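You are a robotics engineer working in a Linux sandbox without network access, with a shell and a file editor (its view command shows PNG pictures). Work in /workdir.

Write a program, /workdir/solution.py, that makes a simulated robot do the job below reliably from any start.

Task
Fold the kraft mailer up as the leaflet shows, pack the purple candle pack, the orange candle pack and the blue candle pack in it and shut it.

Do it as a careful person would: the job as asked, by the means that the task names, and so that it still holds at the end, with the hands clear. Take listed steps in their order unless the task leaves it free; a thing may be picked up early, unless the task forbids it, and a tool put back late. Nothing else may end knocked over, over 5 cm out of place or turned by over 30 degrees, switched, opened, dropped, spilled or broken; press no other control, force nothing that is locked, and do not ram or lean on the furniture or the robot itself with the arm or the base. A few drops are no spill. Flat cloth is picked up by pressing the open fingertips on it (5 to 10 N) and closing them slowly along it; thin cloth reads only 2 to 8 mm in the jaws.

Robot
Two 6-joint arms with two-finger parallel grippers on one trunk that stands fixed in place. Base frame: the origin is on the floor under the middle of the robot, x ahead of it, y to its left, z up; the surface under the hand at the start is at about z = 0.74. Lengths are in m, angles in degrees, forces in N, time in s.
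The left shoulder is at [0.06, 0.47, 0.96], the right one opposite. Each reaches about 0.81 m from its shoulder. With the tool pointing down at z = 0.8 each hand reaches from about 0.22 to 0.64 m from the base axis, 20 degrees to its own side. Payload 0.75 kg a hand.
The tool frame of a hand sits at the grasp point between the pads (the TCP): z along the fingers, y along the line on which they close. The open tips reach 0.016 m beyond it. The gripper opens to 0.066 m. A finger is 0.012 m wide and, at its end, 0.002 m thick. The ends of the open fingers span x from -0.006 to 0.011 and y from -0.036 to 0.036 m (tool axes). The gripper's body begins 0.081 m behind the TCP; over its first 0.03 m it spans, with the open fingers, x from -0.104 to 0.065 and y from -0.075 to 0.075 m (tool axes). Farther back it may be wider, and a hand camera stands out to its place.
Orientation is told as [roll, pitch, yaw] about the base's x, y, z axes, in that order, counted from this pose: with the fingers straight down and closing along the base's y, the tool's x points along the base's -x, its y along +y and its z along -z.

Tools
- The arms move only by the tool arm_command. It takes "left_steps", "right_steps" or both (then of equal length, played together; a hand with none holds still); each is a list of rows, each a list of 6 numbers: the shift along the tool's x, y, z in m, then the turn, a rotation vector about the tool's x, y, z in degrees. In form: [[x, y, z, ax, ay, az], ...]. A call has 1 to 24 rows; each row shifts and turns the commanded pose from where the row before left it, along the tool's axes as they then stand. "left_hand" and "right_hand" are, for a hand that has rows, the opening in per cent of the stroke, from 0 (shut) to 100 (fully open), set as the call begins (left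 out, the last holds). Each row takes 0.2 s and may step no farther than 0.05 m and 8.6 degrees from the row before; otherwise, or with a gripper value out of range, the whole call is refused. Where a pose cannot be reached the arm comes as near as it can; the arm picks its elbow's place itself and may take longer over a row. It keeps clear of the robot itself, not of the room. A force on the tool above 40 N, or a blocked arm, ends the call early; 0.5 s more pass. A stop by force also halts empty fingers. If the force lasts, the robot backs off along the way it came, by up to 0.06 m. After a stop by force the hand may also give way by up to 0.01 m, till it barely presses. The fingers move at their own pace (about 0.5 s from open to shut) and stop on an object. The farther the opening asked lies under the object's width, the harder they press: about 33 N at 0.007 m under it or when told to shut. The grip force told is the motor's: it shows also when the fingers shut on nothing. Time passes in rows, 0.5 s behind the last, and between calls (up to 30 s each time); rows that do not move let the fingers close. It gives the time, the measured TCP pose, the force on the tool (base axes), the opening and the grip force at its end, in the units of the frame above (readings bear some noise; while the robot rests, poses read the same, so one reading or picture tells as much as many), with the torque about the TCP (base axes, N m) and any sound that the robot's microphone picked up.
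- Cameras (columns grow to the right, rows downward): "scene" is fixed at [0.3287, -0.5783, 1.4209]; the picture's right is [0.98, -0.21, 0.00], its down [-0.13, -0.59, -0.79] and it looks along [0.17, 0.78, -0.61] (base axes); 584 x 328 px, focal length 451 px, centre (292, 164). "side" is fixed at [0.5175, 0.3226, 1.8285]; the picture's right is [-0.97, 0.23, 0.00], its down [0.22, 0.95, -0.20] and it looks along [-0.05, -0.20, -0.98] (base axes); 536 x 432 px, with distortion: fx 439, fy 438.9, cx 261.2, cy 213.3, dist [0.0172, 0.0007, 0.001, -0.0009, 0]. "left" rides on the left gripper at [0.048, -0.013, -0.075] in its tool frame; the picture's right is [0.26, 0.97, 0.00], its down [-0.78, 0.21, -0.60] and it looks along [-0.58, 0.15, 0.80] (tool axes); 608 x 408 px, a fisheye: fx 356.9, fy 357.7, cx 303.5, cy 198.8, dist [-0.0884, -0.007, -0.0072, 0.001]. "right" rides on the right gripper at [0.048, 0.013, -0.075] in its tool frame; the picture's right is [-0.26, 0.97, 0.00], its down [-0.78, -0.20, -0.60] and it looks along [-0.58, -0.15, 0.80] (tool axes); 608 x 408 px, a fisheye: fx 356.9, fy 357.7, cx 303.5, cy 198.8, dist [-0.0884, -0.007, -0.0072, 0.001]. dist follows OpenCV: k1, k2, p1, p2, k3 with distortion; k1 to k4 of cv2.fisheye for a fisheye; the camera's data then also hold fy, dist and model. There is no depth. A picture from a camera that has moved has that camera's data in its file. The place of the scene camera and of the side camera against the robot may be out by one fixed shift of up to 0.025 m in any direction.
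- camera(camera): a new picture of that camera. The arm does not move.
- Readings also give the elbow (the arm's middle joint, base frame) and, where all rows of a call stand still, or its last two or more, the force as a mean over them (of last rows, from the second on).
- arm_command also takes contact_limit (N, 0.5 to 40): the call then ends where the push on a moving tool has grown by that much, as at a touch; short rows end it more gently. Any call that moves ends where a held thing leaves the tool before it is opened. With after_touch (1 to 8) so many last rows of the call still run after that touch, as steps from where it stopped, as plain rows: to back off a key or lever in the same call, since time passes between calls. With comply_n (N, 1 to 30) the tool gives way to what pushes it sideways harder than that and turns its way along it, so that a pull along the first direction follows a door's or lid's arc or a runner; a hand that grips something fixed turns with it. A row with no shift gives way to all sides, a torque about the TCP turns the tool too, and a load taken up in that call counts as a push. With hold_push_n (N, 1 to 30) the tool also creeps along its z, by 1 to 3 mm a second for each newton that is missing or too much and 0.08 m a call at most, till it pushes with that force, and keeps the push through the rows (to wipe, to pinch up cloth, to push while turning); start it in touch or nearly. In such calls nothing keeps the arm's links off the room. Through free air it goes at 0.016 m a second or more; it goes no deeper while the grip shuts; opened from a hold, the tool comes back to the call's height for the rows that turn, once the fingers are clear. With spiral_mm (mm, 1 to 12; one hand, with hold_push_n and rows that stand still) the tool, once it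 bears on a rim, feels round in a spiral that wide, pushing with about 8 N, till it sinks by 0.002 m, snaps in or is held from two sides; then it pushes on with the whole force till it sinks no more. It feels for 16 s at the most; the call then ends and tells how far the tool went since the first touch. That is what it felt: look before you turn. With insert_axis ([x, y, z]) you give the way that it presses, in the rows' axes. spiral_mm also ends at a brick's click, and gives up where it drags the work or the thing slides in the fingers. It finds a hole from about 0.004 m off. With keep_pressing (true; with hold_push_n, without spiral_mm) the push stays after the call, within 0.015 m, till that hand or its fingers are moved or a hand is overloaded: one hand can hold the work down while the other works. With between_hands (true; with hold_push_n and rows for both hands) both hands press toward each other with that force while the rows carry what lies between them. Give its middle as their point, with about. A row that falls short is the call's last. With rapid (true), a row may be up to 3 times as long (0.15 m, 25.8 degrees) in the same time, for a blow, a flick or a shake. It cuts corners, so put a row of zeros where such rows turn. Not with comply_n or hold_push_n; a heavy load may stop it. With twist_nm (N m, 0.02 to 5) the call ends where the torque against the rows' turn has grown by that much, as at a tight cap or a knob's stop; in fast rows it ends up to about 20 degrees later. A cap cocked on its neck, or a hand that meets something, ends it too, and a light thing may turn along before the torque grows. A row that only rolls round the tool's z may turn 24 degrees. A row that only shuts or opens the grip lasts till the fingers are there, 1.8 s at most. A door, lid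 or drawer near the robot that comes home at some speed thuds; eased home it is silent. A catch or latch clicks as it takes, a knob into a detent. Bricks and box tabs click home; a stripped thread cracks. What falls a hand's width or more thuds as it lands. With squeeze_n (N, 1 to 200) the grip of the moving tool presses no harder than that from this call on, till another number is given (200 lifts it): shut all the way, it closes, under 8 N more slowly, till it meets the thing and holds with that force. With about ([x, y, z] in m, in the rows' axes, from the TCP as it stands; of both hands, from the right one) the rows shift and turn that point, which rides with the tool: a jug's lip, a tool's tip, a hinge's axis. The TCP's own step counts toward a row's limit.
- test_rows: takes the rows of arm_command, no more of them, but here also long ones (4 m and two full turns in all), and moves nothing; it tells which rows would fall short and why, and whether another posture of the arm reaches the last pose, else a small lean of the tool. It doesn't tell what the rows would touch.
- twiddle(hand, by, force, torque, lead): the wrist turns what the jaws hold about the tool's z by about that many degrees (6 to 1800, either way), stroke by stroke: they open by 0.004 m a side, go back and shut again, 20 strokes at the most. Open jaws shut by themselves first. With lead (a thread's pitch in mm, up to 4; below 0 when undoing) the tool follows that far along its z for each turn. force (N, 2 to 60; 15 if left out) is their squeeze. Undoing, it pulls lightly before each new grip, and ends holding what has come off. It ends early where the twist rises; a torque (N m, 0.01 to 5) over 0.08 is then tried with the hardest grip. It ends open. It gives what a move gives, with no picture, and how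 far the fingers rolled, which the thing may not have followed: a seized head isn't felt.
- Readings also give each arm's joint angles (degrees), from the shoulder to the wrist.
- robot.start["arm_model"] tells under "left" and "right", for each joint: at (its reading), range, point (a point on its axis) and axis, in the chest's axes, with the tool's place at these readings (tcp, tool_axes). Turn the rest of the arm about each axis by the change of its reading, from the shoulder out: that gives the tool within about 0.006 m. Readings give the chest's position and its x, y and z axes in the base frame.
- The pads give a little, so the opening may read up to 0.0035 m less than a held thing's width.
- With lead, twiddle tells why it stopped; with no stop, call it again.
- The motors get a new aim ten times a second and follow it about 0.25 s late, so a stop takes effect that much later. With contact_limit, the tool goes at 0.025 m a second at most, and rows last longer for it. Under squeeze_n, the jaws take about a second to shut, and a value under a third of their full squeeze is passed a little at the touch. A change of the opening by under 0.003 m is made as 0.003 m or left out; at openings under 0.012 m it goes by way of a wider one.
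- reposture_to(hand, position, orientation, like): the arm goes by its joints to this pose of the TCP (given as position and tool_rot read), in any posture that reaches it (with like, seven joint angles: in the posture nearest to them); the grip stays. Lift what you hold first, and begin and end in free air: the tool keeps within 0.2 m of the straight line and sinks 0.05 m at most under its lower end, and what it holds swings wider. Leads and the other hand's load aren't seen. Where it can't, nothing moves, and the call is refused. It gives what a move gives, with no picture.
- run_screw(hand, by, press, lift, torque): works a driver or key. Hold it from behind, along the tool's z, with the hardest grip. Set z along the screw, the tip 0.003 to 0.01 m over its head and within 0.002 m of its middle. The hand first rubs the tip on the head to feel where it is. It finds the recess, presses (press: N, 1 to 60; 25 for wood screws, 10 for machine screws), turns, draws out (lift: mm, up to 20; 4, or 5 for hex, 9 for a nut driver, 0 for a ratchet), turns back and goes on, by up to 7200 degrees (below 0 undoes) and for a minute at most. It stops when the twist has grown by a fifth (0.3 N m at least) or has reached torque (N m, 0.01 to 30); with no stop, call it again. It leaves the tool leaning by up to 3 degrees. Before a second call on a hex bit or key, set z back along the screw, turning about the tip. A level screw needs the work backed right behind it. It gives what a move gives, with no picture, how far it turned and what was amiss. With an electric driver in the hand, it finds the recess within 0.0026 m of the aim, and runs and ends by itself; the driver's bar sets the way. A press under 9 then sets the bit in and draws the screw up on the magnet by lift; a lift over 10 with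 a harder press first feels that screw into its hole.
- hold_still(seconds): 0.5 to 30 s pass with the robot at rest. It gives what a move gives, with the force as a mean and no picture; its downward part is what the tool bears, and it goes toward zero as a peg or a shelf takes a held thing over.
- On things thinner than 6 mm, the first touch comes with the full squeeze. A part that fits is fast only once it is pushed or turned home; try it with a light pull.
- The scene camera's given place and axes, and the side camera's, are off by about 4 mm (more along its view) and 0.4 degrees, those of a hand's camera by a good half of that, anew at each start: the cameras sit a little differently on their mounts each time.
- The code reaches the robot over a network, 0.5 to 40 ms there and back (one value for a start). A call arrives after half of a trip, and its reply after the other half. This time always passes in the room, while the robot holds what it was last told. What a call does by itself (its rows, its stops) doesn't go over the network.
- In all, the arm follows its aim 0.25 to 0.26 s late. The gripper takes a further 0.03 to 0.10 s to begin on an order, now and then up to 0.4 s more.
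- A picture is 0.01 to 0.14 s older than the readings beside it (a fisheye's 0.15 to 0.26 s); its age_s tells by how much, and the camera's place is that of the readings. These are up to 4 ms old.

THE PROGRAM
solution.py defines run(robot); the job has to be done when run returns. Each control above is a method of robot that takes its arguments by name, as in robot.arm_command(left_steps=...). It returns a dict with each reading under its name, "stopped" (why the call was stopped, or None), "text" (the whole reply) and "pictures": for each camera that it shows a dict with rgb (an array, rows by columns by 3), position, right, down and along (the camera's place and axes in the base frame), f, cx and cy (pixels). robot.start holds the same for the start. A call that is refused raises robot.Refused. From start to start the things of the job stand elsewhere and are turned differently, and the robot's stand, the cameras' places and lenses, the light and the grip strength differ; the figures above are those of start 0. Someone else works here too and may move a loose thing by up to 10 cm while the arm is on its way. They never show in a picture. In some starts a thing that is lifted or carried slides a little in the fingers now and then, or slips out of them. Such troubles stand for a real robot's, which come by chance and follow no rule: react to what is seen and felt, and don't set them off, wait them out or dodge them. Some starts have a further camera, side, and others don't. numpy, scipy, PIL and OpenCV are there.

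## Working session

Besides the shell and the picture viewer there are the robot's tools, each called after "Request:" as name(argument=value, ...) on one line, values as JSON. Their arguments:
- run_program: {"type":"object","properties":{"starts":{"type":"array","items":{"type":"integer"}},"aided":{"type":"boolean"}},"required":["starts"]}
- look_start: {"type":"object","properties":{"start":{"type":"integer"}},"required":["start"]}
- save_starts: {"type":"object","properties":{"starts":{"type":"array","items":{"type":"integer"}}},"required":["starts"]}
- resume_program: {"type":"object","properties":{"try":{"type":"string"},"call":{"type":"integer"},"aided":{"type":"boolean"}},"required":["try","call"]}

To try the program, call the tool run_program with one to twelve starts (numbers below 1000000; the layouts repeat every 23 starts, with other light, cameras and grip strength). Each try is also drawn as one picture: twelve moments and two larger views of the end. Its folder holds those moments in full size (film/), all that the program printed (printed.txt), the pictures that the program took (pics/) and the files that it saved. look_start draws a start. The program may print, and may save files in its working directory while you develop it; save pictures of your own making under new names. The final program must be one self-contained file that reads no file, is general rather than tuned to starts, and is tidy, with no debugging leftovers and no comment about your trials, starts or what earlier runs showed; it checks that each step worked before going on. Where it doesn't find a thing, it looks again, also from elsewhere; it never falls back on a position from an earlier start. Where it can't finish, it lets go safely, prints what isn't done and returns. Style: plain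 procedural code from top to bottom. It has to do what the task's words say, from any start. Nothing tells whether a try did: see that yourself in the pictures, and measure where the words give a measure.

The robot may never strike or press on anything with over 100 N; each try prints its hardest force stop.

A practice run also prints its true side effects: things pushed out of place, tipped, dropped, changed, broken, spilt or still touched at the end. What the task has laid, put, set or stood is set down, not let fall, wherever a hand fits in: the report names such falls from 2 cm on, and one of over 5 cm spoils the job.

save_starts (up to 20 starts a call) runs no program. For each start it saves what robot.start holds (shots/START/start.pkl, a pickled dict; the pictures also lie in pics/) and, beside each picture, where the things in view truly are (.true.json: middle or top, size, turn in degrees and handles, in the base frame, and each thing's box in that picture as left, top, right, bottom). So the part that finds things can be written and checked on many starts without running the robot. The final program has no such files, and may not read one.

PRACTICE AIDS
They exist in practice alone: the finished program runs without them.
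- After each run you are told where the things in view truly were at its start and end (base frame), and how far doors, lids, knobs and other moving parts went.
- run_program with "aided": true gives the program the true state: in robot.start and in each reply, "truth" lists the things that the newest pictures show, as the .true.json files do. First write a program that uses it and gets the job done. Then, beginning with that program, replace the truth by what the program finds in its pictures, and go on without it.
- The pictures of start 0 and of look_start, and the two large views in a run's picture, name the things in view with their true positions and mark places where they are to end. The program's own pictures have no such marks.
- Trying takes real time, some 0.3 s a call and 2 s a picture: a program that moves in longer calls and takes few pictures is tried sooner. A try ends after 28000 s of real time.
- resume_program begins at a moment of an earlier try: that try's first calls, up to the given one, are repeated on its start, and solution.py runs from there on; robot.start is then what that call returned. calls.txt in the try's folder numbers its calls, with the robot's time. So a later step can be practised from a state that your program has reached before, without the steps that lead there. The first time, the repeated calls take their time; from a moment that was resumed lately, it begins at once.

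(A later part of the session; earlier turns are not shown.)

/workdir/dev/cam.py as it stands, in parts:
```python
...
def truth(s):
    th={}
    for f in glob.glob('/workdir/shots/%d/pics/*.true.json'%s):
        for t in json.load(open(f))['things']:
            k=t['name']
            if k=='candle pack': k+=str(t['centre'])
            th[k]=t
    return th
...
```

View /workdir/start0/pics/000_scene.png

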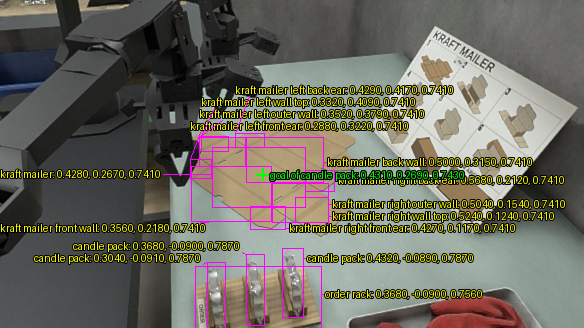

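```bash
mkdir -p /workdir/src && cd /workdir/src && cat > a_geom.py <<'EOF'
"""Folds a kraft mailer, packs three candle packs in it and shuts it.

Lengths are in mm and angles in degrees unless a name says otherwise.  A pose is a 4 x 4 matrix.
A hand's pose is that of the point between its fingertips, with the tool's axes.
"""
from types import SimpleNamespace

import cv2
import numpy as np
from scipy import ndimage
from scipy.optimize import least_squares
from scipy.spatial import cKDTree
from scipy.spatial.transform import Rotation

TABLE = 740.0
HANDS = ("left", "right")
X, Y, Z = np.eye(3)


class Trouble(Exception):
    """A step cannot be done, or did not work."""


# ---------------------------------------------------------------- geometry

def sin(angle):
    return np.sin(np.radians(angle))


def cos(angle):
    return np.cos(np.radians(angle))


def unit(vector):
    vector = np.asarray(vector, float)
    return vector / np.linalg.norm(vector, axis=-1, keepdims=True)


def wrap(angle):
    return (angle + 180) % 360 - 180


def frame(place=(0, 0, 0), axes=np.eye(3)):
    pose = np.eye(4)
    pose[:3, :3] = axes
    pose[:3, 3] = place
    return pose


def shift(x=0, y=0, z=0):
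    return frame((x, y, z))


def spin(axis, angle):
    """Matrix of a turn about a unit axis."""
    k = np.array([[0, -axis[2], axis[1]], [axis[2], 0, -axis[0]], [-axis[1], axis[0], 0]])
    return np.eye(3) + sin(angle) * k + (1 - cos(angle)) * k @ k


def turn(axis, angle, through=(0, 0, 0)):
    axes = spin(axis, angle)
    return frame(through - axes @ through, axes)


def invert(pose):
    return frame(-pose[:3, :3].T @ pose[:3, 3], pose[:3, :3].T)


def apply(pose, points):
    return np.asarray(points, float) @ pose[:3, :3].T + pose[:3, 3]


def on_table(x, y, yaw):
    return frame((x, y, TABLE), spin(Z, yaw))


def yaw_of(pose):
    return np.degrees(np.arctan2(pose[1, 0], pose[0, 0]))


def rotation_between(a, b):
    return Rotation.from_matrix(a[:3, :3].T @ b[:3, :3]).as_rotvec(degrees=True)


def blend(a, b, share):
    axes = a[:3, :3] @ Rotation.from_rotvec(share * rotation_between(a, b), degrees=True).as_matrix()
    return frame(a[:3, 3] + share * (b[:3, 3] - a[:3, 3]), axes)


def steps_between(a, b, length, angle):
    return max(np.linalg.norm(b[:3, 3] - a[:3, 3]) / length, np.linalg.norm(rotation_between(a, b)) / angle)


def aim(tip, along, across):
    """A hand's pose: fingertips at tip, pointing along, closing as nearly as can be across."""
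    along = unit(along)
    across = unit(across - along * np.dot(across, along))
    return frame(tip, np.column_stack([np.cross(across, along), across, along]))


def leaning(tilt, toward):
    """The direction of fingers whose hand leans by tilt toward the given azimuth."""
    return np.array([-sin(tilt) * cos(toward), -sin(tilt) * sin(toward), -cos(tilt)])


# ---------------------------------------------------------------- the arms

SHOULDER = {"left": np.array([60.0, 470, 960]), "right": np.array([60.0, -470, 960])}
JOINT_SIGN = {"left": np.array([-1, 1, 1, -1, 1, -1]), "right": np.ones(6)}
JOINT_RANGE = np.array([[-175, 175], [-104, 70], [18, 178], [-175, 175], [-105, 126], [-175, 175]])
UPPER_ARM = np.array([59.5, 0, 300])
FOREARM = 300.0
TIP = np.array([2.0, 0, 18])  # from the tool's grasp point
HAND_LENGTH = np.array([0, 0, 200.0]) + TIP
DOWN = np.diag([-1.0, 1, -1])
OPEN = 66.0


def arm_links(hand, q):
    """The hand's pose, and a point on and the direction of each joint's axis."""
    r1 = spin(Z, q[0])
    r2 = r1 @ spin(Y, q[1])
    r3 = r2 @ spin(Y, q[2])
    r4 = r3 @ spin(Z, q[3])
    r5 = r4 @ spin(Y, q[4])
    r6 = r5 @ spin(Z, q[5])
    elbow = SHOULDER[hand] + r2 @ UPPER_ARM
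    wrist = elbow + FOREARM * r3[:, 2]
    points = np.array([SHOULDER[hand], SHOULDER[hand], elbow, wrist, wrist, wrist])
    axes = np.array([r1[:, 2], r2[:, 1], r3[:, 1], r4[:, 2], r5[:, 1], r6[:, 2]])
    return frame(wrist + r6 @ HAND_LENGTH, r6), points, axes


def forward(hand, q):
    return arm_links(hand, q)[0]


def postures(hand, pose):
    """The two sets of joint angles, one for each way to bend the wrist, that give a pose."""
    wrist = apply(pose, -HAND_LENGTH) - SHOULDER[hand]
    upper = np.linalg.norm(UPPER_ARM)
    kink = np.arctan2(UPPER_ARM[0], UPPER_ARM[2])
    c = (wrist @ wrist - upper ** 2 - FOREARM ** 2) / (2 * upper * FOREARM)
    if abs(c) > 1:
        return []
    bend = np.arccos(c)
    pitch = np.arctan2(np.hypot(*wrist[:2]), wrist[2]) - np.arctan2(FOREARM * np.sin(bend), upper + FOREARM * c)
    arm = np.degrees([np.arctan2(wrist[1], wrist[0]), pitch - kink, bend + kink])
    w = (spin(Z, arm[0]) @ spin(Y, arm[1] + arm[2])).T @ pose[:3, :3]
    return [np.r_[arm, np.degrees([np.arctan2(s * w[1, 2], s * w[0, 2]), s * np.arccos(np.clip(w[2, 2], -1, 1)),
                                   np.arctan2(s * w[2, 1], -s * w[2, 0])])] for s in (1, -1)]


def nearest_posture(hand, pose, near):
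    found = [near + wrap(q - near) for q in postures(hand, pose)]
    return min(found, key=lambda q: np.abs(q - near).sum()) if found else None


def joint_room(q):
    """How far a posture is from the joints' stops and from a straight wrist."""
    return min((q - JOINT_RANGE[:, 0]).min(), (JOINT_RANGE[:, 1] - q).min(), 2 * (abs(q[4]) - 5))


def hand_blocks():
    """The hand as boxes (lowest corner, highest corner), and the finger that each moves with."""
    blocks = [((-24, -76, -120), (18, 76, -90), 0), ((-37, -45, -153), (23, 45, -118), 0),
              ((-108, -23, -158), (-57, 23, -106), 0), ((-62, -25, -158), (-22, 25, -122), 0),
              ((15, -28, -118), (64, 28, -88), 0), ((-27, -35, -243), (23, 35, -153), 0)]
    for finger in (1, -1):
        for back in range(10, 100, 10):
            flare = min(68, back - 3)
            near, far = sorted([finger * 0.09 * (back - 10), finger * (2 + 0.37 * flare)])
            blocks.append(((-5 - 0.42 * flare, near, -back), (5 + 0.28 * flare, far, 10 - back), finger))
    return [np.array(column, float) for column in zip(*blocks)]


BLOCK_LOW, BLOCK_HIGH, BLOCK_FINGER = hand_blocks()
CORNERS = np.array([[i, j, k] for i in (0, 1) for j in (0, 1) for k in (0, 1)])


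def blocks_at(gap, skip):
    """The hand's boxes at an opening, without the last skip mm of the fingers."""
    keep = BLOCK_HIGH[:, 2] <= -skip
    offset = np.outer(BLOCK_FINGER * gap / 2, Y)
    return (BLOCK_LOW + offset)[keep], (BLOCK_HIGH + offset)[keep]


def hand_clearance(pose, gap, points, skip=0):
    """The least distance from the hand to some points; below 0 where they are inside it."""
    low, high = blocks_at(gap, skip)
    local = apply(invert(pose), points)[:, None]
    outside = np.maximum(low - local, local - high)
    return (np.linalg.norm(np.maximum(outside, 0), axis=2) + np.minimum(outside.max(2), 0)).min()


def hand_corners(pose, gap, skip=0):
    low, high = blocks_at(gap, skip)
    return apply(pose, (low[:, None] + CORNERS * (high - low)[:, None]).reshape(-1, 3))


def arm_points(hand, q, gap):
    """Points on the hand and the forearm."""
    pose, joints, axes = arm_links(hand, q)
    ring = [side * 33 * axes[4] + up * 24 * np.cross(axes[3], axes[4]) for side in (-1, 1) for up in (-1, 1)]
    forearm = [joints[3] - back * axes[3] + offset for back in range(0, 300, 25) for offset in ring]
    return np.vstack([hand_corners(pose, gap), forearm])


# ---------------------------------------------------------------- the mailer
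# Its frame has the origin on the table under the middle of the base, x to the right and y toward the lid.
# A panel's own frame is that of the flat blank with z = 0 in the middle of the card.

CARD = 3.0
WALL_HINGE, LID_HINGE, TUCK_HINGE = 54.0, 118.7, 225.0
EAR_HINGE, WING_HINGE = 99.8, 92.0
OUTER_HINGE, TOP_HINGE, INNER_HINGE, INNER_EDGE = 103.3, 168.3, 175.3, 239.3
SIDES = {"left": -1, "right": 1}
ENDS = {"front": -1, "back": 1}


def mirrored(half):
    return half + [(-x, y) for x, y in reversed(half)]


def mailer_panels():
    """Each panel's parent, a point on its hinge, the way that it points from there, and its outline."""
    panels = {
        "base": (None, None, None, mirrored([(OUTER_HINGE, -54), (OUTER_HINGE, 54)])),
        "front": ("base", -WALL_HINGE * Y, -Y, mirrored([(3, -108.5), (9, -113), (12, -119), (99, -119), (99, -54)])),
        "back": ("base", WALL_HINGE * Y, Y, mirrored([(99, 54), (99, LID_HINGE)])),
        "lid": ("back", LID_HINGE * Y, Y, mirrored([(WING_HINGE, LID_HINGE), (WING_HINGE, TUCK_HINGE)])),
        "tuck": ("lid", TUCK_HINGE * Y, Y, mirrored([(88, TUCK_HINGE), (88, 266), (84.5, 277), (77, 283), (70, 284.5)])),
    }
    ear = [(EAR_HINGE, 57.3), (145.5, 57.3), (149, 61), (149, 101.5), (127, 115.7), (EAR_HINGE, 117.7)]
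    wing = [(92, 121), (110, 126.5), (125, 138), (137, 151), (149, 168), (149, 199.5), (92, 220.5)]
    for side, s in SIDES.items():
        for end, e in ENDS.items():
            panels[f"{side} {end} ear"] = (end, s * EAR_HINGE * X, s * X, [(s * x, e * y) for x, y in ear])
        panels[f"{side} wing"] = ("lid", s * WING_HINGE * X, s * X, [(s * x, y) for x, y in wing])
        for name, parent, near, far, wide, narrow in (
                ("outer", "base", OUTER_HINGE, TOP_HINGE, 55.3, 55.3),
                ("top", f"{side} outer", TOP_HINGE, INNER_HINGE, 53, 52),
                ("inner", f"{side} top", INNER_HINGE, INNER_EDGE, 51.6, 48)):
            outline = [(s * near, -wide), (s * far, -narrow), (s * far, narrow), (s * near, wide)]
            panels[f"{side} {name}"] = (parent, s * near * X, s * X, outline)
    return panels


PANELS = mailer_panels()


def panel_frame(name, folds):
    """A panel's pose in the mailer's frame, given the angle of each fold that is not flat."""
    parent, hinge, outward, _ = PANELS[name]
    if parent is None:
        return shift(z=CARD / 2)
    return panel_frame(parent, folds) @ turn(np.cross(outward, Z), folds.get(name, 0), hinge)


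def panel_samples(name, spacing=6.0):
    outline = np.array(PANELS[name][3], np.float32)
    xs, ys = (np.arange(low + 2, high, spacing) for low, high in zip(outline.min(0), outline.max(0)))
    points = [(x, y) for x in xs for y in ys if cv2.pointPolygonTest(outline, (float(x), float(y)), False) > 0]
    for a, b in zip(outline, np.roll(outline, -1, 0)):
        points += list(np.linspace(a, b, int(np.linalg.norm(b - a) / spacing) + 1, endpoint=False))
    return np.column_stack([points, np.zeros(len(points))])


SAMPLES = {name: panel_samples(name) for name in PANELS}


def mailer_points(folds, without=()):
    return np.vstack([apply(panel_frame(name, folds), SAMPLES[name]) for name in PANELS if name not in without])
EOF
cat > /workdir/dev/chk.py <<'EOF'
import sys;sys.path.insert(0,'/workdir/src')
from a_geom import *
np.set_printoptions(precision=1,suppress=True,linewidth=200)
FLIP=turn(Z,180)
def dense(poses,length=25,angle=6):
    out=[poses[0]]
    for b in poses[1:]:
        a=out[-1];n=max(1,int(np.ceil(steps_between(a,b,length,angle))))
        out+=[blend(a,b,(i+1)/n) for i in range(n)]
    return out
def room(hand,poses):
    best=(-99,None)
    for q in postures(hand,poses[0]):
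        qs=[q]
        for p in poses[1:]:
            q=nearest_posture(hand,p,q)
            if q is None: break
            qs.append(q)
        else:
            r=min(joint_room(q) for q in qs)
            # platform
            for q in qs[::3]:
                P=arm_points(hand,q,30);d=np.maximum(P[:,0]-195,P[:,2]-835).min();r=min(r,d)
            if r>best[0]: best=(r,qs)
    return best
def scan(hand,poses,xs=(340,380,420,460),ys=(100,170,240,300),yaws=range(-180,180,30),flips=(0,1)):
    poses=dense(poses,40,12)
    print('yaw   '+' | '.join(' '.join('%3d'%x for x in xs) for y in ys),' y=',ys)
    for yaw in yaws:
        print('%4d  '%yaw+' | '.join(' '.join((lambda v:'%3d'%v if v>0 else '  .')(max(room(hand,[on_table(x,y,yaw)@p@(FLIP if f else np.eye(4)) for p in poses])[0] for f in flips)) for x in xs) for y in ys))
def clear(pose,gap,folds,without=(),skip=0):
    d={n:hand_clearance(pose,gap,apply(panel_frame(n,folds),SAMPLES[n]),skip) for n in PANELS if n not in without}
    n=min(d,key=d.get);return '%5.0f %-16s tab %4.0f'%(d[n],n,hand_corners(pose,gap,30)[:,2].min())
EOF
cat > /workdir/dev/c1.py <<'EOF'
from chk import *
for end,e in ENDS.items():
  ear='left %s ear'%end
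  for gam in (35,45,55):
    print(end,gam)
    g=aim((-128,e*100,0),(sin(gam),-e*cos(gam),0),Z)
    for th,ea in((0,45),(0,55),(15,50),(30,35),(45,20),(70,10),(100,0),(130,0),(138,0),(145,0)):
        f={end:th,ear:ea,**({'back':87} if end=='front' else {})};P=panel_frame(ear,f)@g
        print('  ',th,ea,clear(P,3,f,[ear]),'||',clear(P@FLIP,3,f,[ear]), P[:3,0])
EOF
cd /workdir/dev && python3 c1.py
```

```text
front 35
   0 45    22 front            tab  -14 ||    23 front            tab   -6 [-0.6  0.6  0.6]
   0 55    22 front            tab  -11 ||    23 front            tab    7 [-0.5  0.6  0.7]
   15 50    22 front            tab   33 ||    23 front            tab   36 [-0.5  0.7  0.5]
   30 35    23 front            tab   44 ||    23 front            tab   45 [-0.7  0.7  0.1]
   45 20    23 front            tab   48 ||    23 front            tab   47 [-0.8  0.6 -0.2]
   70 10    23 front            tab   57 ||    23 front            tab   55 [-0.8  0.3 -0.5]
   100 0    20 left wing        tab   59 ||    23 left wing        tab   56 [-0.8 -0.1 -0.6]
   130 0   -16 left wing        tab   36 ||   -12 left wing        tab   34 [-0.8 -0.4 -0.4]
   138 0    -4 left wing        tab   18 ||   -14 left wing        tab   16 [-0.8 -0.4 -0.4]
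   145 0    -3 left back ear    tab    2 ||    -7 left wing        tab    0 [-0.8 -0.5 -0.3]
front 45
   0 45    23 front            tab    1 ||    24 front            tab    4 [-0.5  0.7  0.5]
   0 55    23 front            tab   10 ||    24 front            tab   22 [-0.4  0.7  0.6]
   15 50    23 front            tab   38 ||    24 front            tab   40 [-0.5  0.8  0.3]
   30 35    23 front            tab   47 ||    24 front            tab   47 [-0.6  0.8 -0. ]
   45 20    23 front            tab   45 ||    24 front            tab   43 [-0.7  0.7 -0.3]
   70 10    23 front            tab   52 ||    24 front            tab   46 [-0.7  0.4 -0.6]
   100 0    23 front            tab   54 ||    24 front            tab   41 [-0.7 -0.1 -0.7]
   130 0    -8 left wing        tab   27 ||     2 left wing        tab   21 [-0.7 -0.5 -0.5]
   138 0     0 left wing        tab   10 ||     2 left wing        tab    7 [-0.7 -0.5 -0.5]
   145 0     1 left back ear    tab   -5 ||     1 left wing        tab   -8 [-0.7 -0.6 -0.4]
front 55
   0 45    24 front            tab   10 ||    25 front            tab   13 [-0.4  0.8  0.4]
   0 55    24 front            tab   25 ||    25 front            tab   28 [-0.3  0.8  0.5]
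   15 50    24 front            tab   42 ||    25 front            tab   43 [-0.4  0.9  0.2]
   30 35    24 front            tab   45 ||    25 front            tab   44 [-0.5  0.9 -0.1]
   45 20    24 front            tab   37 ||    25 front            tab   34 [-0.5  0.7 -0.4]
   70 10    24 front            tab   42 ||    25 front            tab   21 [-0.6  0.4 -0.7]
   100 0    25 front            tab   40 ||    25 front            tab   16 [-0.6 -0.1 -0.8]
   130 0     9 left wing        tab   16 ||    12 left inner       tab    1 [-0.6 -0.5 -0.6]
   138 0     6 left inner       tab    0 ||     1 left inner       tab   -3 [-0.6 -0.6 -0.5]
   145 0     0 left inner       tab  -13 ||    -4 left inner       tab  -16 [-0.6 -0.7 -0.5]
back 35
   0 45     4 left wing        tab   -6 ||     6 left wing        tab  -14 [ 0.6  0.6 -0.6]
   0 55     8 left wing        tab    7 ||     7 tuck             tab  -11 [ 0.5  0.6 -0.7]
   15 50     6 left wing        tab   36 ||     8 tuck             tab   33 [ 0.5  0.7 -0.5]
   30 35     0 left wing        tab   45 ||    -1 left wing        tab   44 [ 0.7  0.7 -0.1]
   45 20    -4 left wing        tab   47 ||    -4 left wing        tab   48 [0.8 0.6 0.2]
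   70 10    -5 left wing        tab   55 ||    -2 left wing        tab   57 [0.8 0.3 0.5]
   100 0    -6 left wing        tab   56 ||     5 left wing        tab   59 [ 0.8 -0.1  0.6]
   130 0    -6 left wing        tab   34 ||     5 left wing        tab   36 [ 0.8 -0.4  0.4]
   138 0    -6 left wing        tab   16 ||     5 left wing        tab   18 [ 0.8 -0.4  0.4]
   145 0    -6 left wing        tab    0 ||     5 left wing        tab    2 [ 0.8 -0.5  0.3]
back 45
   0 45    15 left wing        tab    4 ||    14 left wing        tab    1 [ 0.5  0.7 -0.5]
   0 55    22 left wing        tab   22 ||    20 left wing        tab   10 [ 0.4  0.7 -0.6]
   15 50    18 left wing        tab   40 ||    18 left wing        tab   38 [ 0.5  0.8 -0.3]
   30 35     9 left wing        tab   47 ||     7 left wing        tab   47 [0.6 0.8 0. ]
   45 20     5 left wing        tab   43 ||     2 left wing        tab   45 [0.7 0.7 0.3]
   70 10     3 left wing        tab   46 ||     1 left wing        tab   52 [0.7 0.4 0.6]
   100 0     3 left wing        tab   41 ||     7 left wing        tab   54 [ 0.7 -0.1  0.7]
   130 0     3 left wing        tab   21 ||     7 left wing        tab   27 [ 0.7 -0.5  0.5]
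   138 0     3 left wing        tab    7 ||     7 left wing        tab   10 [ 0.7 -0.5  0.5]
   145 0     3 left wing        tab   -8 ||     7 left wing        tab   -5 [ 0.7 -0.6  0.4]
back 55
   0 45    25 back             tab   13 ||    22 left wing        tab   10 [ 0.4  0.8 -0.4]
   0 55    25 back             tab   28 ||    24 back             tab   25 [ 0.3  0.8 -0.5]
   15 50    25 back             tab   43 ||    24 left wing        tab   42 [ 0.4  0.9 -0.2]
   30 35    23 left wing        tab   44 ||    18 left wing        tab   45 [0.5 0.9 0.1]
   45 20    18 left wing        tab   34 ||    14 left wing        tab   37 [0.5 0.7 0.4]
   70 10    16 left wing        tab   21 ||    12 left wing        tab   42 [0.6 0.4 0.7]
   100 0    15 left wing        tab   16 ||    13 left wing        tab   40 [ 0.6 -0.1  0.8]
   130 0    12 left inner       tab    1 ||    13 left wing        tab   16 [ 0.6 -0.5  0.6]
   138 0     1 left inner       tab   -3 ||     6 left inner       tab    0 [ 0.6 -0.6  0.5]
   145 0    -4 left inner       tab  -16 ||     0 left inner       tab  -13 [ 0.6 -0.7  0.5]
```

```bash
cd /workdir/dev && cat > c2.py <<'EOF'
from chk import *
import sys
def Lposes(hinge,out,inside=11):
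    B=np.array(hinge,float)-inside*out+3*Z
    return [turn(np.cross(out,Z),a,B)@aim(B+out*30,-Z,out) for a in(-2,30,58)]
for end,e in ENDS.items():
    ear='left %s ear'%end;gam=55
    print(end,'L');scan('left',Lposes((-99.8,e*81,0),-X),yaws=range(-180,1,30))
    g=aim((-126,e*100,0),(sin(gam),-e*cos(gam),0),Z)
    P=[panel_frame(ear,{end:th,ear:ea})@g for th,ea in((0,50),(15,50),(30,35),(45,20),(70,10),(100,0),(130,0))]
    print(end,'swing');scan('left',[P[0]@shift(z=-40)]+P,flips=(1 if e>0 else 0,),yaws=range(-180,1,30))
    P=[]
    for th in(130,150,172):
        tip=apply(panel_frame(end,{end:th}),(70,e*106,-1.5));d=leaning(45,e*25);P.append(aim(tip,d,Y))
        print(th,clear(P[-1],0,{end:th,**({'back':87} if e<0 else {})},skip=20),clear(P[-1]@FLIP,0,{end:th,**({'back':87} if e<0 else {})},skip=20))
    print(end,'press');scan('right',P,yaws=range(-180,1,30))
EOF
python3 c2.py
```

```text
front L
yaw   340 380 420 460 | 340 380 420 460 | 340 380 420 460 | 340 380 420 460  y= (100, 170, 240, 300)
-180   25  19  11   . |  29  25  19  10 |  17  16  19  16 |   8   5   9   9
-150   29  27  25  20 |  32  32  30  25 |  32  32  33  28 |  28  32  35  29
-120   14  21  19  16 |  14  28  26  23 |  14  33  31  28 |  14  34  34  31
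 -90    .  13  10   6 |   .  22  19  16 |   .  28  25  22 |   .  32  29  26
 -60    .   .   .   . |   .   .  11   6 |   .   .  19  15 |   .   .  23  20
 -30    .   .   .   . |   .   .   3   . |   .   .   4   7 |   .   .   4  13
   0    .   .   .   . |   .   .   .   . |   .   .   9   1 |   .   .  14   8
front swing
yaw   340 380 420 460 | 340 380 420 460 | 340 380 420 460 | 340 380 420 460  y= (100, 170, 240, 300)
-180    .   .   .   . |   .   .   .   . |   .   .   .   . |   .   .   .   .
-150    .   .   .   . |   .   .   .   . |   .   .   .   . |   .   .   .   .
-120    .   2   .   . |   .   0   .   . |   .   .   .   . |   .   .   .   .
 -90    .   .   .   . |   .   .   .   . |   .   .   .   . |   .   .   .   .
 -60    .   .   .   . |   .   .   .   . |   .   .   .   . |   .   .   .   .
 -30    .   .   .   . |   .   .   .   . |   .   .   .   . |   .   .   .   .
   0    .   .   .   . |   .   .   .   . |   .   .   .   . |   .   .   .   .
130     2 front            tab   40     3 front            tab   50
150     4 front            tab   26     6 front            tab   36
172     5 front            tab    8     7 front            tab   18
front press
yaw   340 380 420 460 | 340 380 420 460 | 340 380 420 460 | 340 380 420 460  y= (100, 170, 240, 300)
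-180    .   .   .   . |   .   .   .   . |   .   .   .   . |   .   .   .   .
-150    .   .  10   8 |   .   .   .   . |   .   .   .   . |   .   .   .   .
-120    .   3  23  20 |   .   3  13  10 |   .   .   .   . |   .   .   .   .
 -90    4   3   7  14 |   .   1  12  10 |  10   7   1   . |   .   .   .   .
 -60   21  16  11   4 |  12   6   .   . |   .   .   .   . |   .   .   .   .
 -30    .   .   .   . |   .   .   .   . |   .   .   .   . |   .   .   .   .
   0    .   .   .   . |   .   .   .   . |   .   .   .   . |   .   .   .   .
back L
yaw   340 380 420 460 | 340 380 420 460 | 340 380 420 460 | 340 380 420 460  y= (100, 170, 240, 300)
-180    .   .   .   . |  13   4   .   . |  23  16   8   . |  28  22  16   6
-150    7   .   .   . |  18  12   0   . |  25  20  12   . |  29  24  17   8
-120    0   .   .   . |  13   8   2   . |  20  17  12   6 |  25  22  18  13
 -90    0   .   .   . |  11   6   .   . |  18  14   8   1 |  23  19  14   7
 -60    4   .   .   . |  14   8   0   . |  20  15   9   1 |  23  19  14   7
 -30    5   7   .   . |   5  14   8   . |   5  19  13   7 |   5  22  17  10
   0    .   .  11   4 |   .   .  16  11 |   .   .  20  15 |   .   .  22  17
back swing
yaw   340 380 420 460 | 340 380 420 460 | 340 380 420 460 | 340 380 420 460  y= (100, 170, 240, 300)
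-180    .   .   .   . |   .   .   .   . |   .   .   .   . |   .   .   .   .
-150    .   .   .   . |   .   .   .   . |   .   .   .   . |   .   .   .   .
-120    .   .   .   . |   .   .   .   . |   .   .   .   . |   .   .   .   .
 -90    5   .   .   . |   9   1   .   . |   6   .   .   . |   2   .   .   .
 -60    .  11   6   0 |   .  11   9   4 |   .  11  12   7 |   .  11  14   9
 -30    .   .   .  15 |   .   .   .  15 |   .   .   .  15 |   .   .   .  14
   0    .   .   .   . |   .   .   .   . |   .   .   .   . |   .   .   .   .
130     2 back             tab   40     3 back             tab   50
150     4 back             tab   26     6 back             tab   36
172     5 back             tab    8     7 back             tab   18
back press
yaw   340 380 420 460 | 340 380 420 460 | 340 380 420 460 | 340 380 420 460  y= (100, 170, 240, 300)
-180    .   .  14  12 |   .   .   .   . |   .   .   .   . |   .   .   .   .
-150    .   4   .   . |   .  14  14  11 |   .   3   .   . |   .   .   .   .
-120   28  25  22  18 |  20  17  13   8 |  10   5   .   . |   .   .   .   .
 -90   18  13   7   . |   8   1   .   . |   .   .   .   . |   .   .   .   .
 -60    .   .   .   . |   .   .   .   . |   .   .   .   . |   .   .   .   .
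 -30    .   .   .   . |   .   .   .   . |   .   .   .   . |   .   .   .   .
   0    .   .   .   . |   .   .   .   . |   .   .   .   . |   .   .   .   .
```

```bash
cd /workdir/dev && cat > c3.py <<'EOF'
from chk import *
for end,e in ENDS.items():
    ear='left %s ear'%end;gam=55
    g=aim((-126,e*100,0),(sin(gam),-e*cos(gam),0),Z)
    P=[panel_frame(ear,{end:th,ear:ea})@g for th,ea in((0,50),(15,50),(30,35),(45,20),(70,10),(100,0),(130,0))]
    for M in(on_table(420,200,-90),on_table(420,200,-120)):
        print(end,yaw_of(M))
        for p in P: print(postures('left',M@p),apply(M@p,-HAND_LENGTH))
EOF
python3 c3.py | sed 's/array//g'
```

```text
front -90.0
[([ -16.4,   29.7,  162.1, -157.1,   61.9,  -49.8]), ([-16.4,  29.7, 162.1,  22.9, -61.9, 130.2])] [193.3 430.7 897.5]
[([ -12.3,   15.5,  155.6, -130.9,   34.7,  -81.4]), ([-12.3,  15.5, 155.6,  49.1, -34.7,  98.6])] [239.6 430.7 936.9]
[([  -0.9,   19.4,  149.2, -101.1,   42.8, -115.5]), ([ -0.9,  19.4, 149.2,  78.9, -42.8,  64.5])] [274.9 466.6 929. ]
[([   5.2,   24.7,  144.8,  -91.8,   51.8, -136.8]), ([  5.2,  24.7, 144.8,  88.2, -51.8,  43.2])] [293.1 491.1 912.8]
[([   6.2,   26.8,  135.1,  -75.7,   56.6, -177.3]), ([  6.2,  26.8, 135.1, 104.3, -56.6,   2.7])] [340.2 500.3 915.9]
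[([  5.7,  32. , 122.7, -63.3,  64.3, 140.3]), ([  5.7,  32. , 122.7, 116.7, -64.3, -39.7])] [396.  503.4 911.6]
[([  4.6,  45.8, 101.6, -52.6,  82.1, 105.8]), ([  4.6,  45.8, 101.6, 127.4, -82.1, -74.2])] [477.  503.4 873.8]
front -119.99999999999999
[([  8.8,  30.8, 134.2, -86.3,  50.5, -75. ]), ([  8.8,  30.8, 134.2,  93.7, -50.5, 105. ])] [339.  513.1 897.5]
[([   3.6,   25.7,  127.3,  -64.7,   46.5, -109.7]), ([  3.6,  25.7, 127.3, 115.3, -46.5,  70.3])] [379.1 490.  936.9]
[([   5.2,   32. ,  115.8,  -53.6,   60.3, -136.5]), ([  5.2,  32. , 115.8, 126.4, -60.3,  43.5])] [427.6 503.5 929. ]
[([   6.6,   37.6,  108.3,  -52. ,   70.3, -157.2]), ([  6.6,  37.6, 108.3, 128. , -70.3,  22.8])] [455.7 515.6 912.8]
[([  3.9,  42.2,  96.9, -45.8,  79.5, 169.1]), ([  3.9,  42.2,  96.9, 134.2, -79.5, -10.9])] [501.  500.  915.9]
[([  0.6,  49.3,  82.2, -40.9,  90.1, 131.4]), ([  0.6,  49.3,  82.2, 139.1, -90.1, -48.6])] [550.9 474.8 911.6]
[([ -3.6,  67.6,  51.5, -38.3, 113.2,  97.2]), ([  -3.6,   67.6,   51.5,  141.7, -113.2,  -82.8])] [621.1 434.3 873.8]
back -90.0
[([  -3.7,   70.8,   39.3,  -36. ,  106.8, -169.5]), ([  -3.7,   70.8,   39.3,  144. , -106.8,   10.5])] [643.4 432.2 899.2]
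[([  -4. ,   54.2,   65.7,  -33.7,   86. , -155.9]), ([ -4. ,  54.2,  65.7, 146.3, -86. ,  24.1])] [596.8 432.2 937.7]
[([  -0.2,   48.8,   79.1,  -43.5,   77.2, -129. ]), ([ -0.2,  48.8,  79.1, 136.5, -77.2,  51. ])] [561.6 468.5 928.5]
[([   2.8,   48.5,   84.2,  -51.2,   76.7, -102.4]), ([  2.8,  48.5,  84.2, 128.8, -76.7,  77.6])] [544.  493.3 911.1]
[([  4.3,  42.3,  97.5, -59.4,  68.3, -68. ]), ([  4.3,  42.3,  97.5, 120.6, -68.3, 112. ])] [498.3 502.6 912.9]
[([  5.3,  37.1, 111.2, -71.4,  60.5, -25. ]), ([  5.3,  37.1, 111.2, 108.6, -60.5, 155. ])] [444.6 505.7 908.3]
[([  6.7,  37.6, 127.5, -99.9,  60.4,  29.4]), ([   6.7,   37.6,  127.5,   80.1,  -60.4, -150.6])] [365.1 505.7 871.3]
back -119.99999999999999
[] [729.6 289.4 899.2]
[] [689.2 312.7 937.7]
[] [676.9 361.7 928.5]
[] [674.  392.  911.1]
[([ -4.7,  67.8,  42.8, -45.4,  99.8, -80.1]), ([ -4.7,  67.8,  42.8, 134.6, -99.8,  99.9])] [639.1 422.9 912.9]
[([ -1.9,  57. ,  66.4, -50.4,  86.4, -39.1]), ([ -1.9,  57. ,  66.4, 129.6, -86.4, 140.9])] [594.2 452.5 908.3]
[([  2.7,  51.5,  88.2, -66.5,  75.6,   4.4]), ([   2.7,   51.5,   88.2,  113.5,  -75.6, -175.6])] [525.3 492.2 871.3]
```

```bash
cd /workdir/dev && cat > c4.py <<'EOF'
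from chk import *
import itertools
res=[]
for tip,gam in(((-128,158),90),((-132,175),70),((-132,190),55),((-130,192),40),((-125,195),25)):
  g=aim((*tip,0),(sin(gam),-cos(gam),0),Z)
  for sched in (((0,50),(15,50),(30,45),(50,35),(70,20),(100,5),(130,0),(145,0)),((0,60),(15,70),(30,75),(50,70),(70,50),(100,20),(130,0),(145,0))):
    P=[panel_frame('left wing',{'back':th,'left wing':ea})@g for th,ea in sched]
    for f in(0,1):
        Q=[p@FLIP if f else p for p in P]
        tab=[hand_corners(p,3,30)[:,2].min() for p in Q]
        cl=min(hand_clearance(p,3,mailer_points({'back':th,'left wing':ea},['left wing'])) for p,(th,ea) in zip(Q,sched))
        D=dense([Q[0]@shift(z=-40)]+Q,50,14)
        best=sorted([(round(room('left',[on_table(x,y,yaw)@p for p in D])[0]),x,y,yaw) for x in(370,400,430) for y in(240,) for yaw in(-120,-105,-90,-75,-60)])[::-1][:4]
        print(tip,gam,sched[2],f,'tab',round(tab[0]),round(tab[-1]),'cl',round(cl),best)
EOF
python3 c4.py; python3 - <<'EOF'
import sys;sys.path.insert(0,'/workdir/dev')
from cam import *
for s in range(23):
    t=truth(s);m=t.get('kraft mailer');r=t.get('order rack')
    a=np.radians(r['yaw']);sx,sy=r['size'][:2]
    print(s,m['centre'][:2],m['yaw'],r['centre'][:2],r['yaw'],r['size'],'ymax %.3f'%(r['centre'][1]+abs(sx/2*np.sin(a))+abs(sy/2*np.cos(a))))
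EOF
```

```text
(-128, 158) 90 (30, 45) 0 tab 41 -20 cl -7 [(18, 430, 240, -75), (18, 400, 240, -75), (18, 370, 240, -90), (17, 400, 240, -90)]
(-128, 158) 90 (30, 45) 1 tab 41 -11 cl 0 [(14, 430, 240, -75), (14, 400, 240, -75), (14, 370, 240, -75), (10, 370, 240, -90)]
(-128, 158) 90 (30, 75) 0 tab 50 -20 cl -15 [(14, 370, 240, -90), (14, 370, 240, -105), (13, 400, 240, -90), (12, 400, 240, -105)]
(-128, 158) 90 (30, 75) 1 tab 50 -11 cl 0 [(10, 400, 240, -90), (10, 370, 240, -90), (9, 430, 240, -90), (5, 400, 240, -75)]
(-132, 175) 70 (30, 45) 0 tab 39 13 cl 32 [(11, 430, 240, -60), (11, 400, 240, -75), (10, 370, 240, -90), (6, 430, 240, -75)]
(-132, 175) 70 (30, 45) 1 tab 37 17 cl 29 [(10, 400, 240, -75), (7, 370, 240, -90), (5, 430, 240, -75), (4, 430, 240, -60)]
(-132, 175) 70 (30, 75) 0 tab 47 13 cl 32 [(2, 370, 240, -90), (-3, 400, 240, -90), (-11, 400, 240, -75), (-11, 370, 240, -75)]
(-132, 175) 70 (30, 75) 1 tab 46 17 cl 29 [(2, 370, 240, -90), (-11, 400, 240, -75), (-12, 430, 240, -75), (-14, 370, 240, -75)]
(-132, 190) 55 (30, 45) 0 tab 32 36 cl 36 [(-1, 370, 240, -75), (-2, 430, 240, -60), (-15, 400, 240, -60), (-44, 370, 240, -60)]
(-132, 190) 55 (30, 45) 1 tab 29 38 cl 35 [(1, 430, 240, -60), (-2, 370, 240, -75), (-7, 400, 240, -60), (-10, 370, 240, -60)]
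(-132, 190) 55 (30, 75) 0 tab 41 36 cl 36 [(-17, 370, 240, -75), (-25, 400, 240, -60), (-44, 370, 240, -60), (-67, 430, 240, -60)]
(-132, 190) 55 (30, 75) 1 tab 39 38 cl 35 [(-19, 370, 240, -75), (-25, 400, 240, -60), (-34, 370, 240, -60), (-66, 430, 240, -60)]
(-130, 192) 40 (30, 45) 0 tab 16 49 cl 33 [(-53, 400, 240, -60), (-67, 370, 240, -60), (-99, 430, 240, -60), (-99, 430, 240, -75)]
(-130, 192) 40 (30, 45) 1 tab 5 51 cl 32 [(-5, 370, 240, -60), (-12, 400, 240, -60), (-99, 430, 240, -60), (-99, 430, 240, -75)]
(-130, 192) 40 (30, 75) 0 tab 27 49 cl 33 [(-64, 400, 240, -60), (-67, 370, 240, -60), (-99, 430, 240, -60), (-99, 430, 240, -75)]
(-130, 192) 40 (30, 75) 1 tab 10 51 cl 32 [(-65, 400, 240, -60), (-69, 370, 240, -60), (-99, 430, 240, -60), (-99, 430, 240, -75)]
(-125, 195) 25 (30, 45) 0 tab -7 61 cl 27 [(-99, 430, 240, -60), (-99, 430, 240, -75), (-99, 430, 240, -90), (-99, 430, 240, -105)]
(-125, 195) 25 (30, 45) 1 tab -29 63 cl 26 [(-99, 430, 240, -60), (-99, 430, 240, -75), (-99, 430, 240, -90), (-99, 430, 240, -105)]
(-125, 195) 25 (30, 75) 0 tab -2 61 cl 25 [(-99, 430, 240, -60), (-99, 430, 240, -75), (-99, 430, 240, -90), (-99, 430, 240, -105)]
(-125, 195) 25 (30, 75) 1 tab -27 63 cl 26 [(-99, 430, 240, -60), (-99, 430, 240, -75), (-99, 430, 240, -90), (-99, 430, 240, -105)]
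0 [0.428, 0.267] -56.0 [0.368, -0.09] -89.0 [0.12, 0.2, 0.033] ymax -0.028
1 [0.422, 0.154] -55.0 [0.383, -0.22] 174.0 [0.12, 0.2, 0.033] ymax -0.114
2 [0.355, 0.121] -125.0 [0.381, -0.311] -90.0 [0.12, 0.2, 0.033] ymax -0.251
3 [0.362, 0.038] -51.0 [0.322, -0.327] -179.0 [0.12, 0.2, 0.033] ymax -0.226
4 [0.423, 0.273] -76.0 [0.36, -0.103] -81.0 [0.12, 0.2, 0.033] ymax -0.028
5 [0.409, 0.261] -60.0 [0.356, -0.086] -105.0 [0.12, 0.2, 0.033] ymax -0.002Traceback (most recent call last):
  File "<stdin>", line 5, in <module>
TypeError: 'NoneType' object is not subscriptable
```

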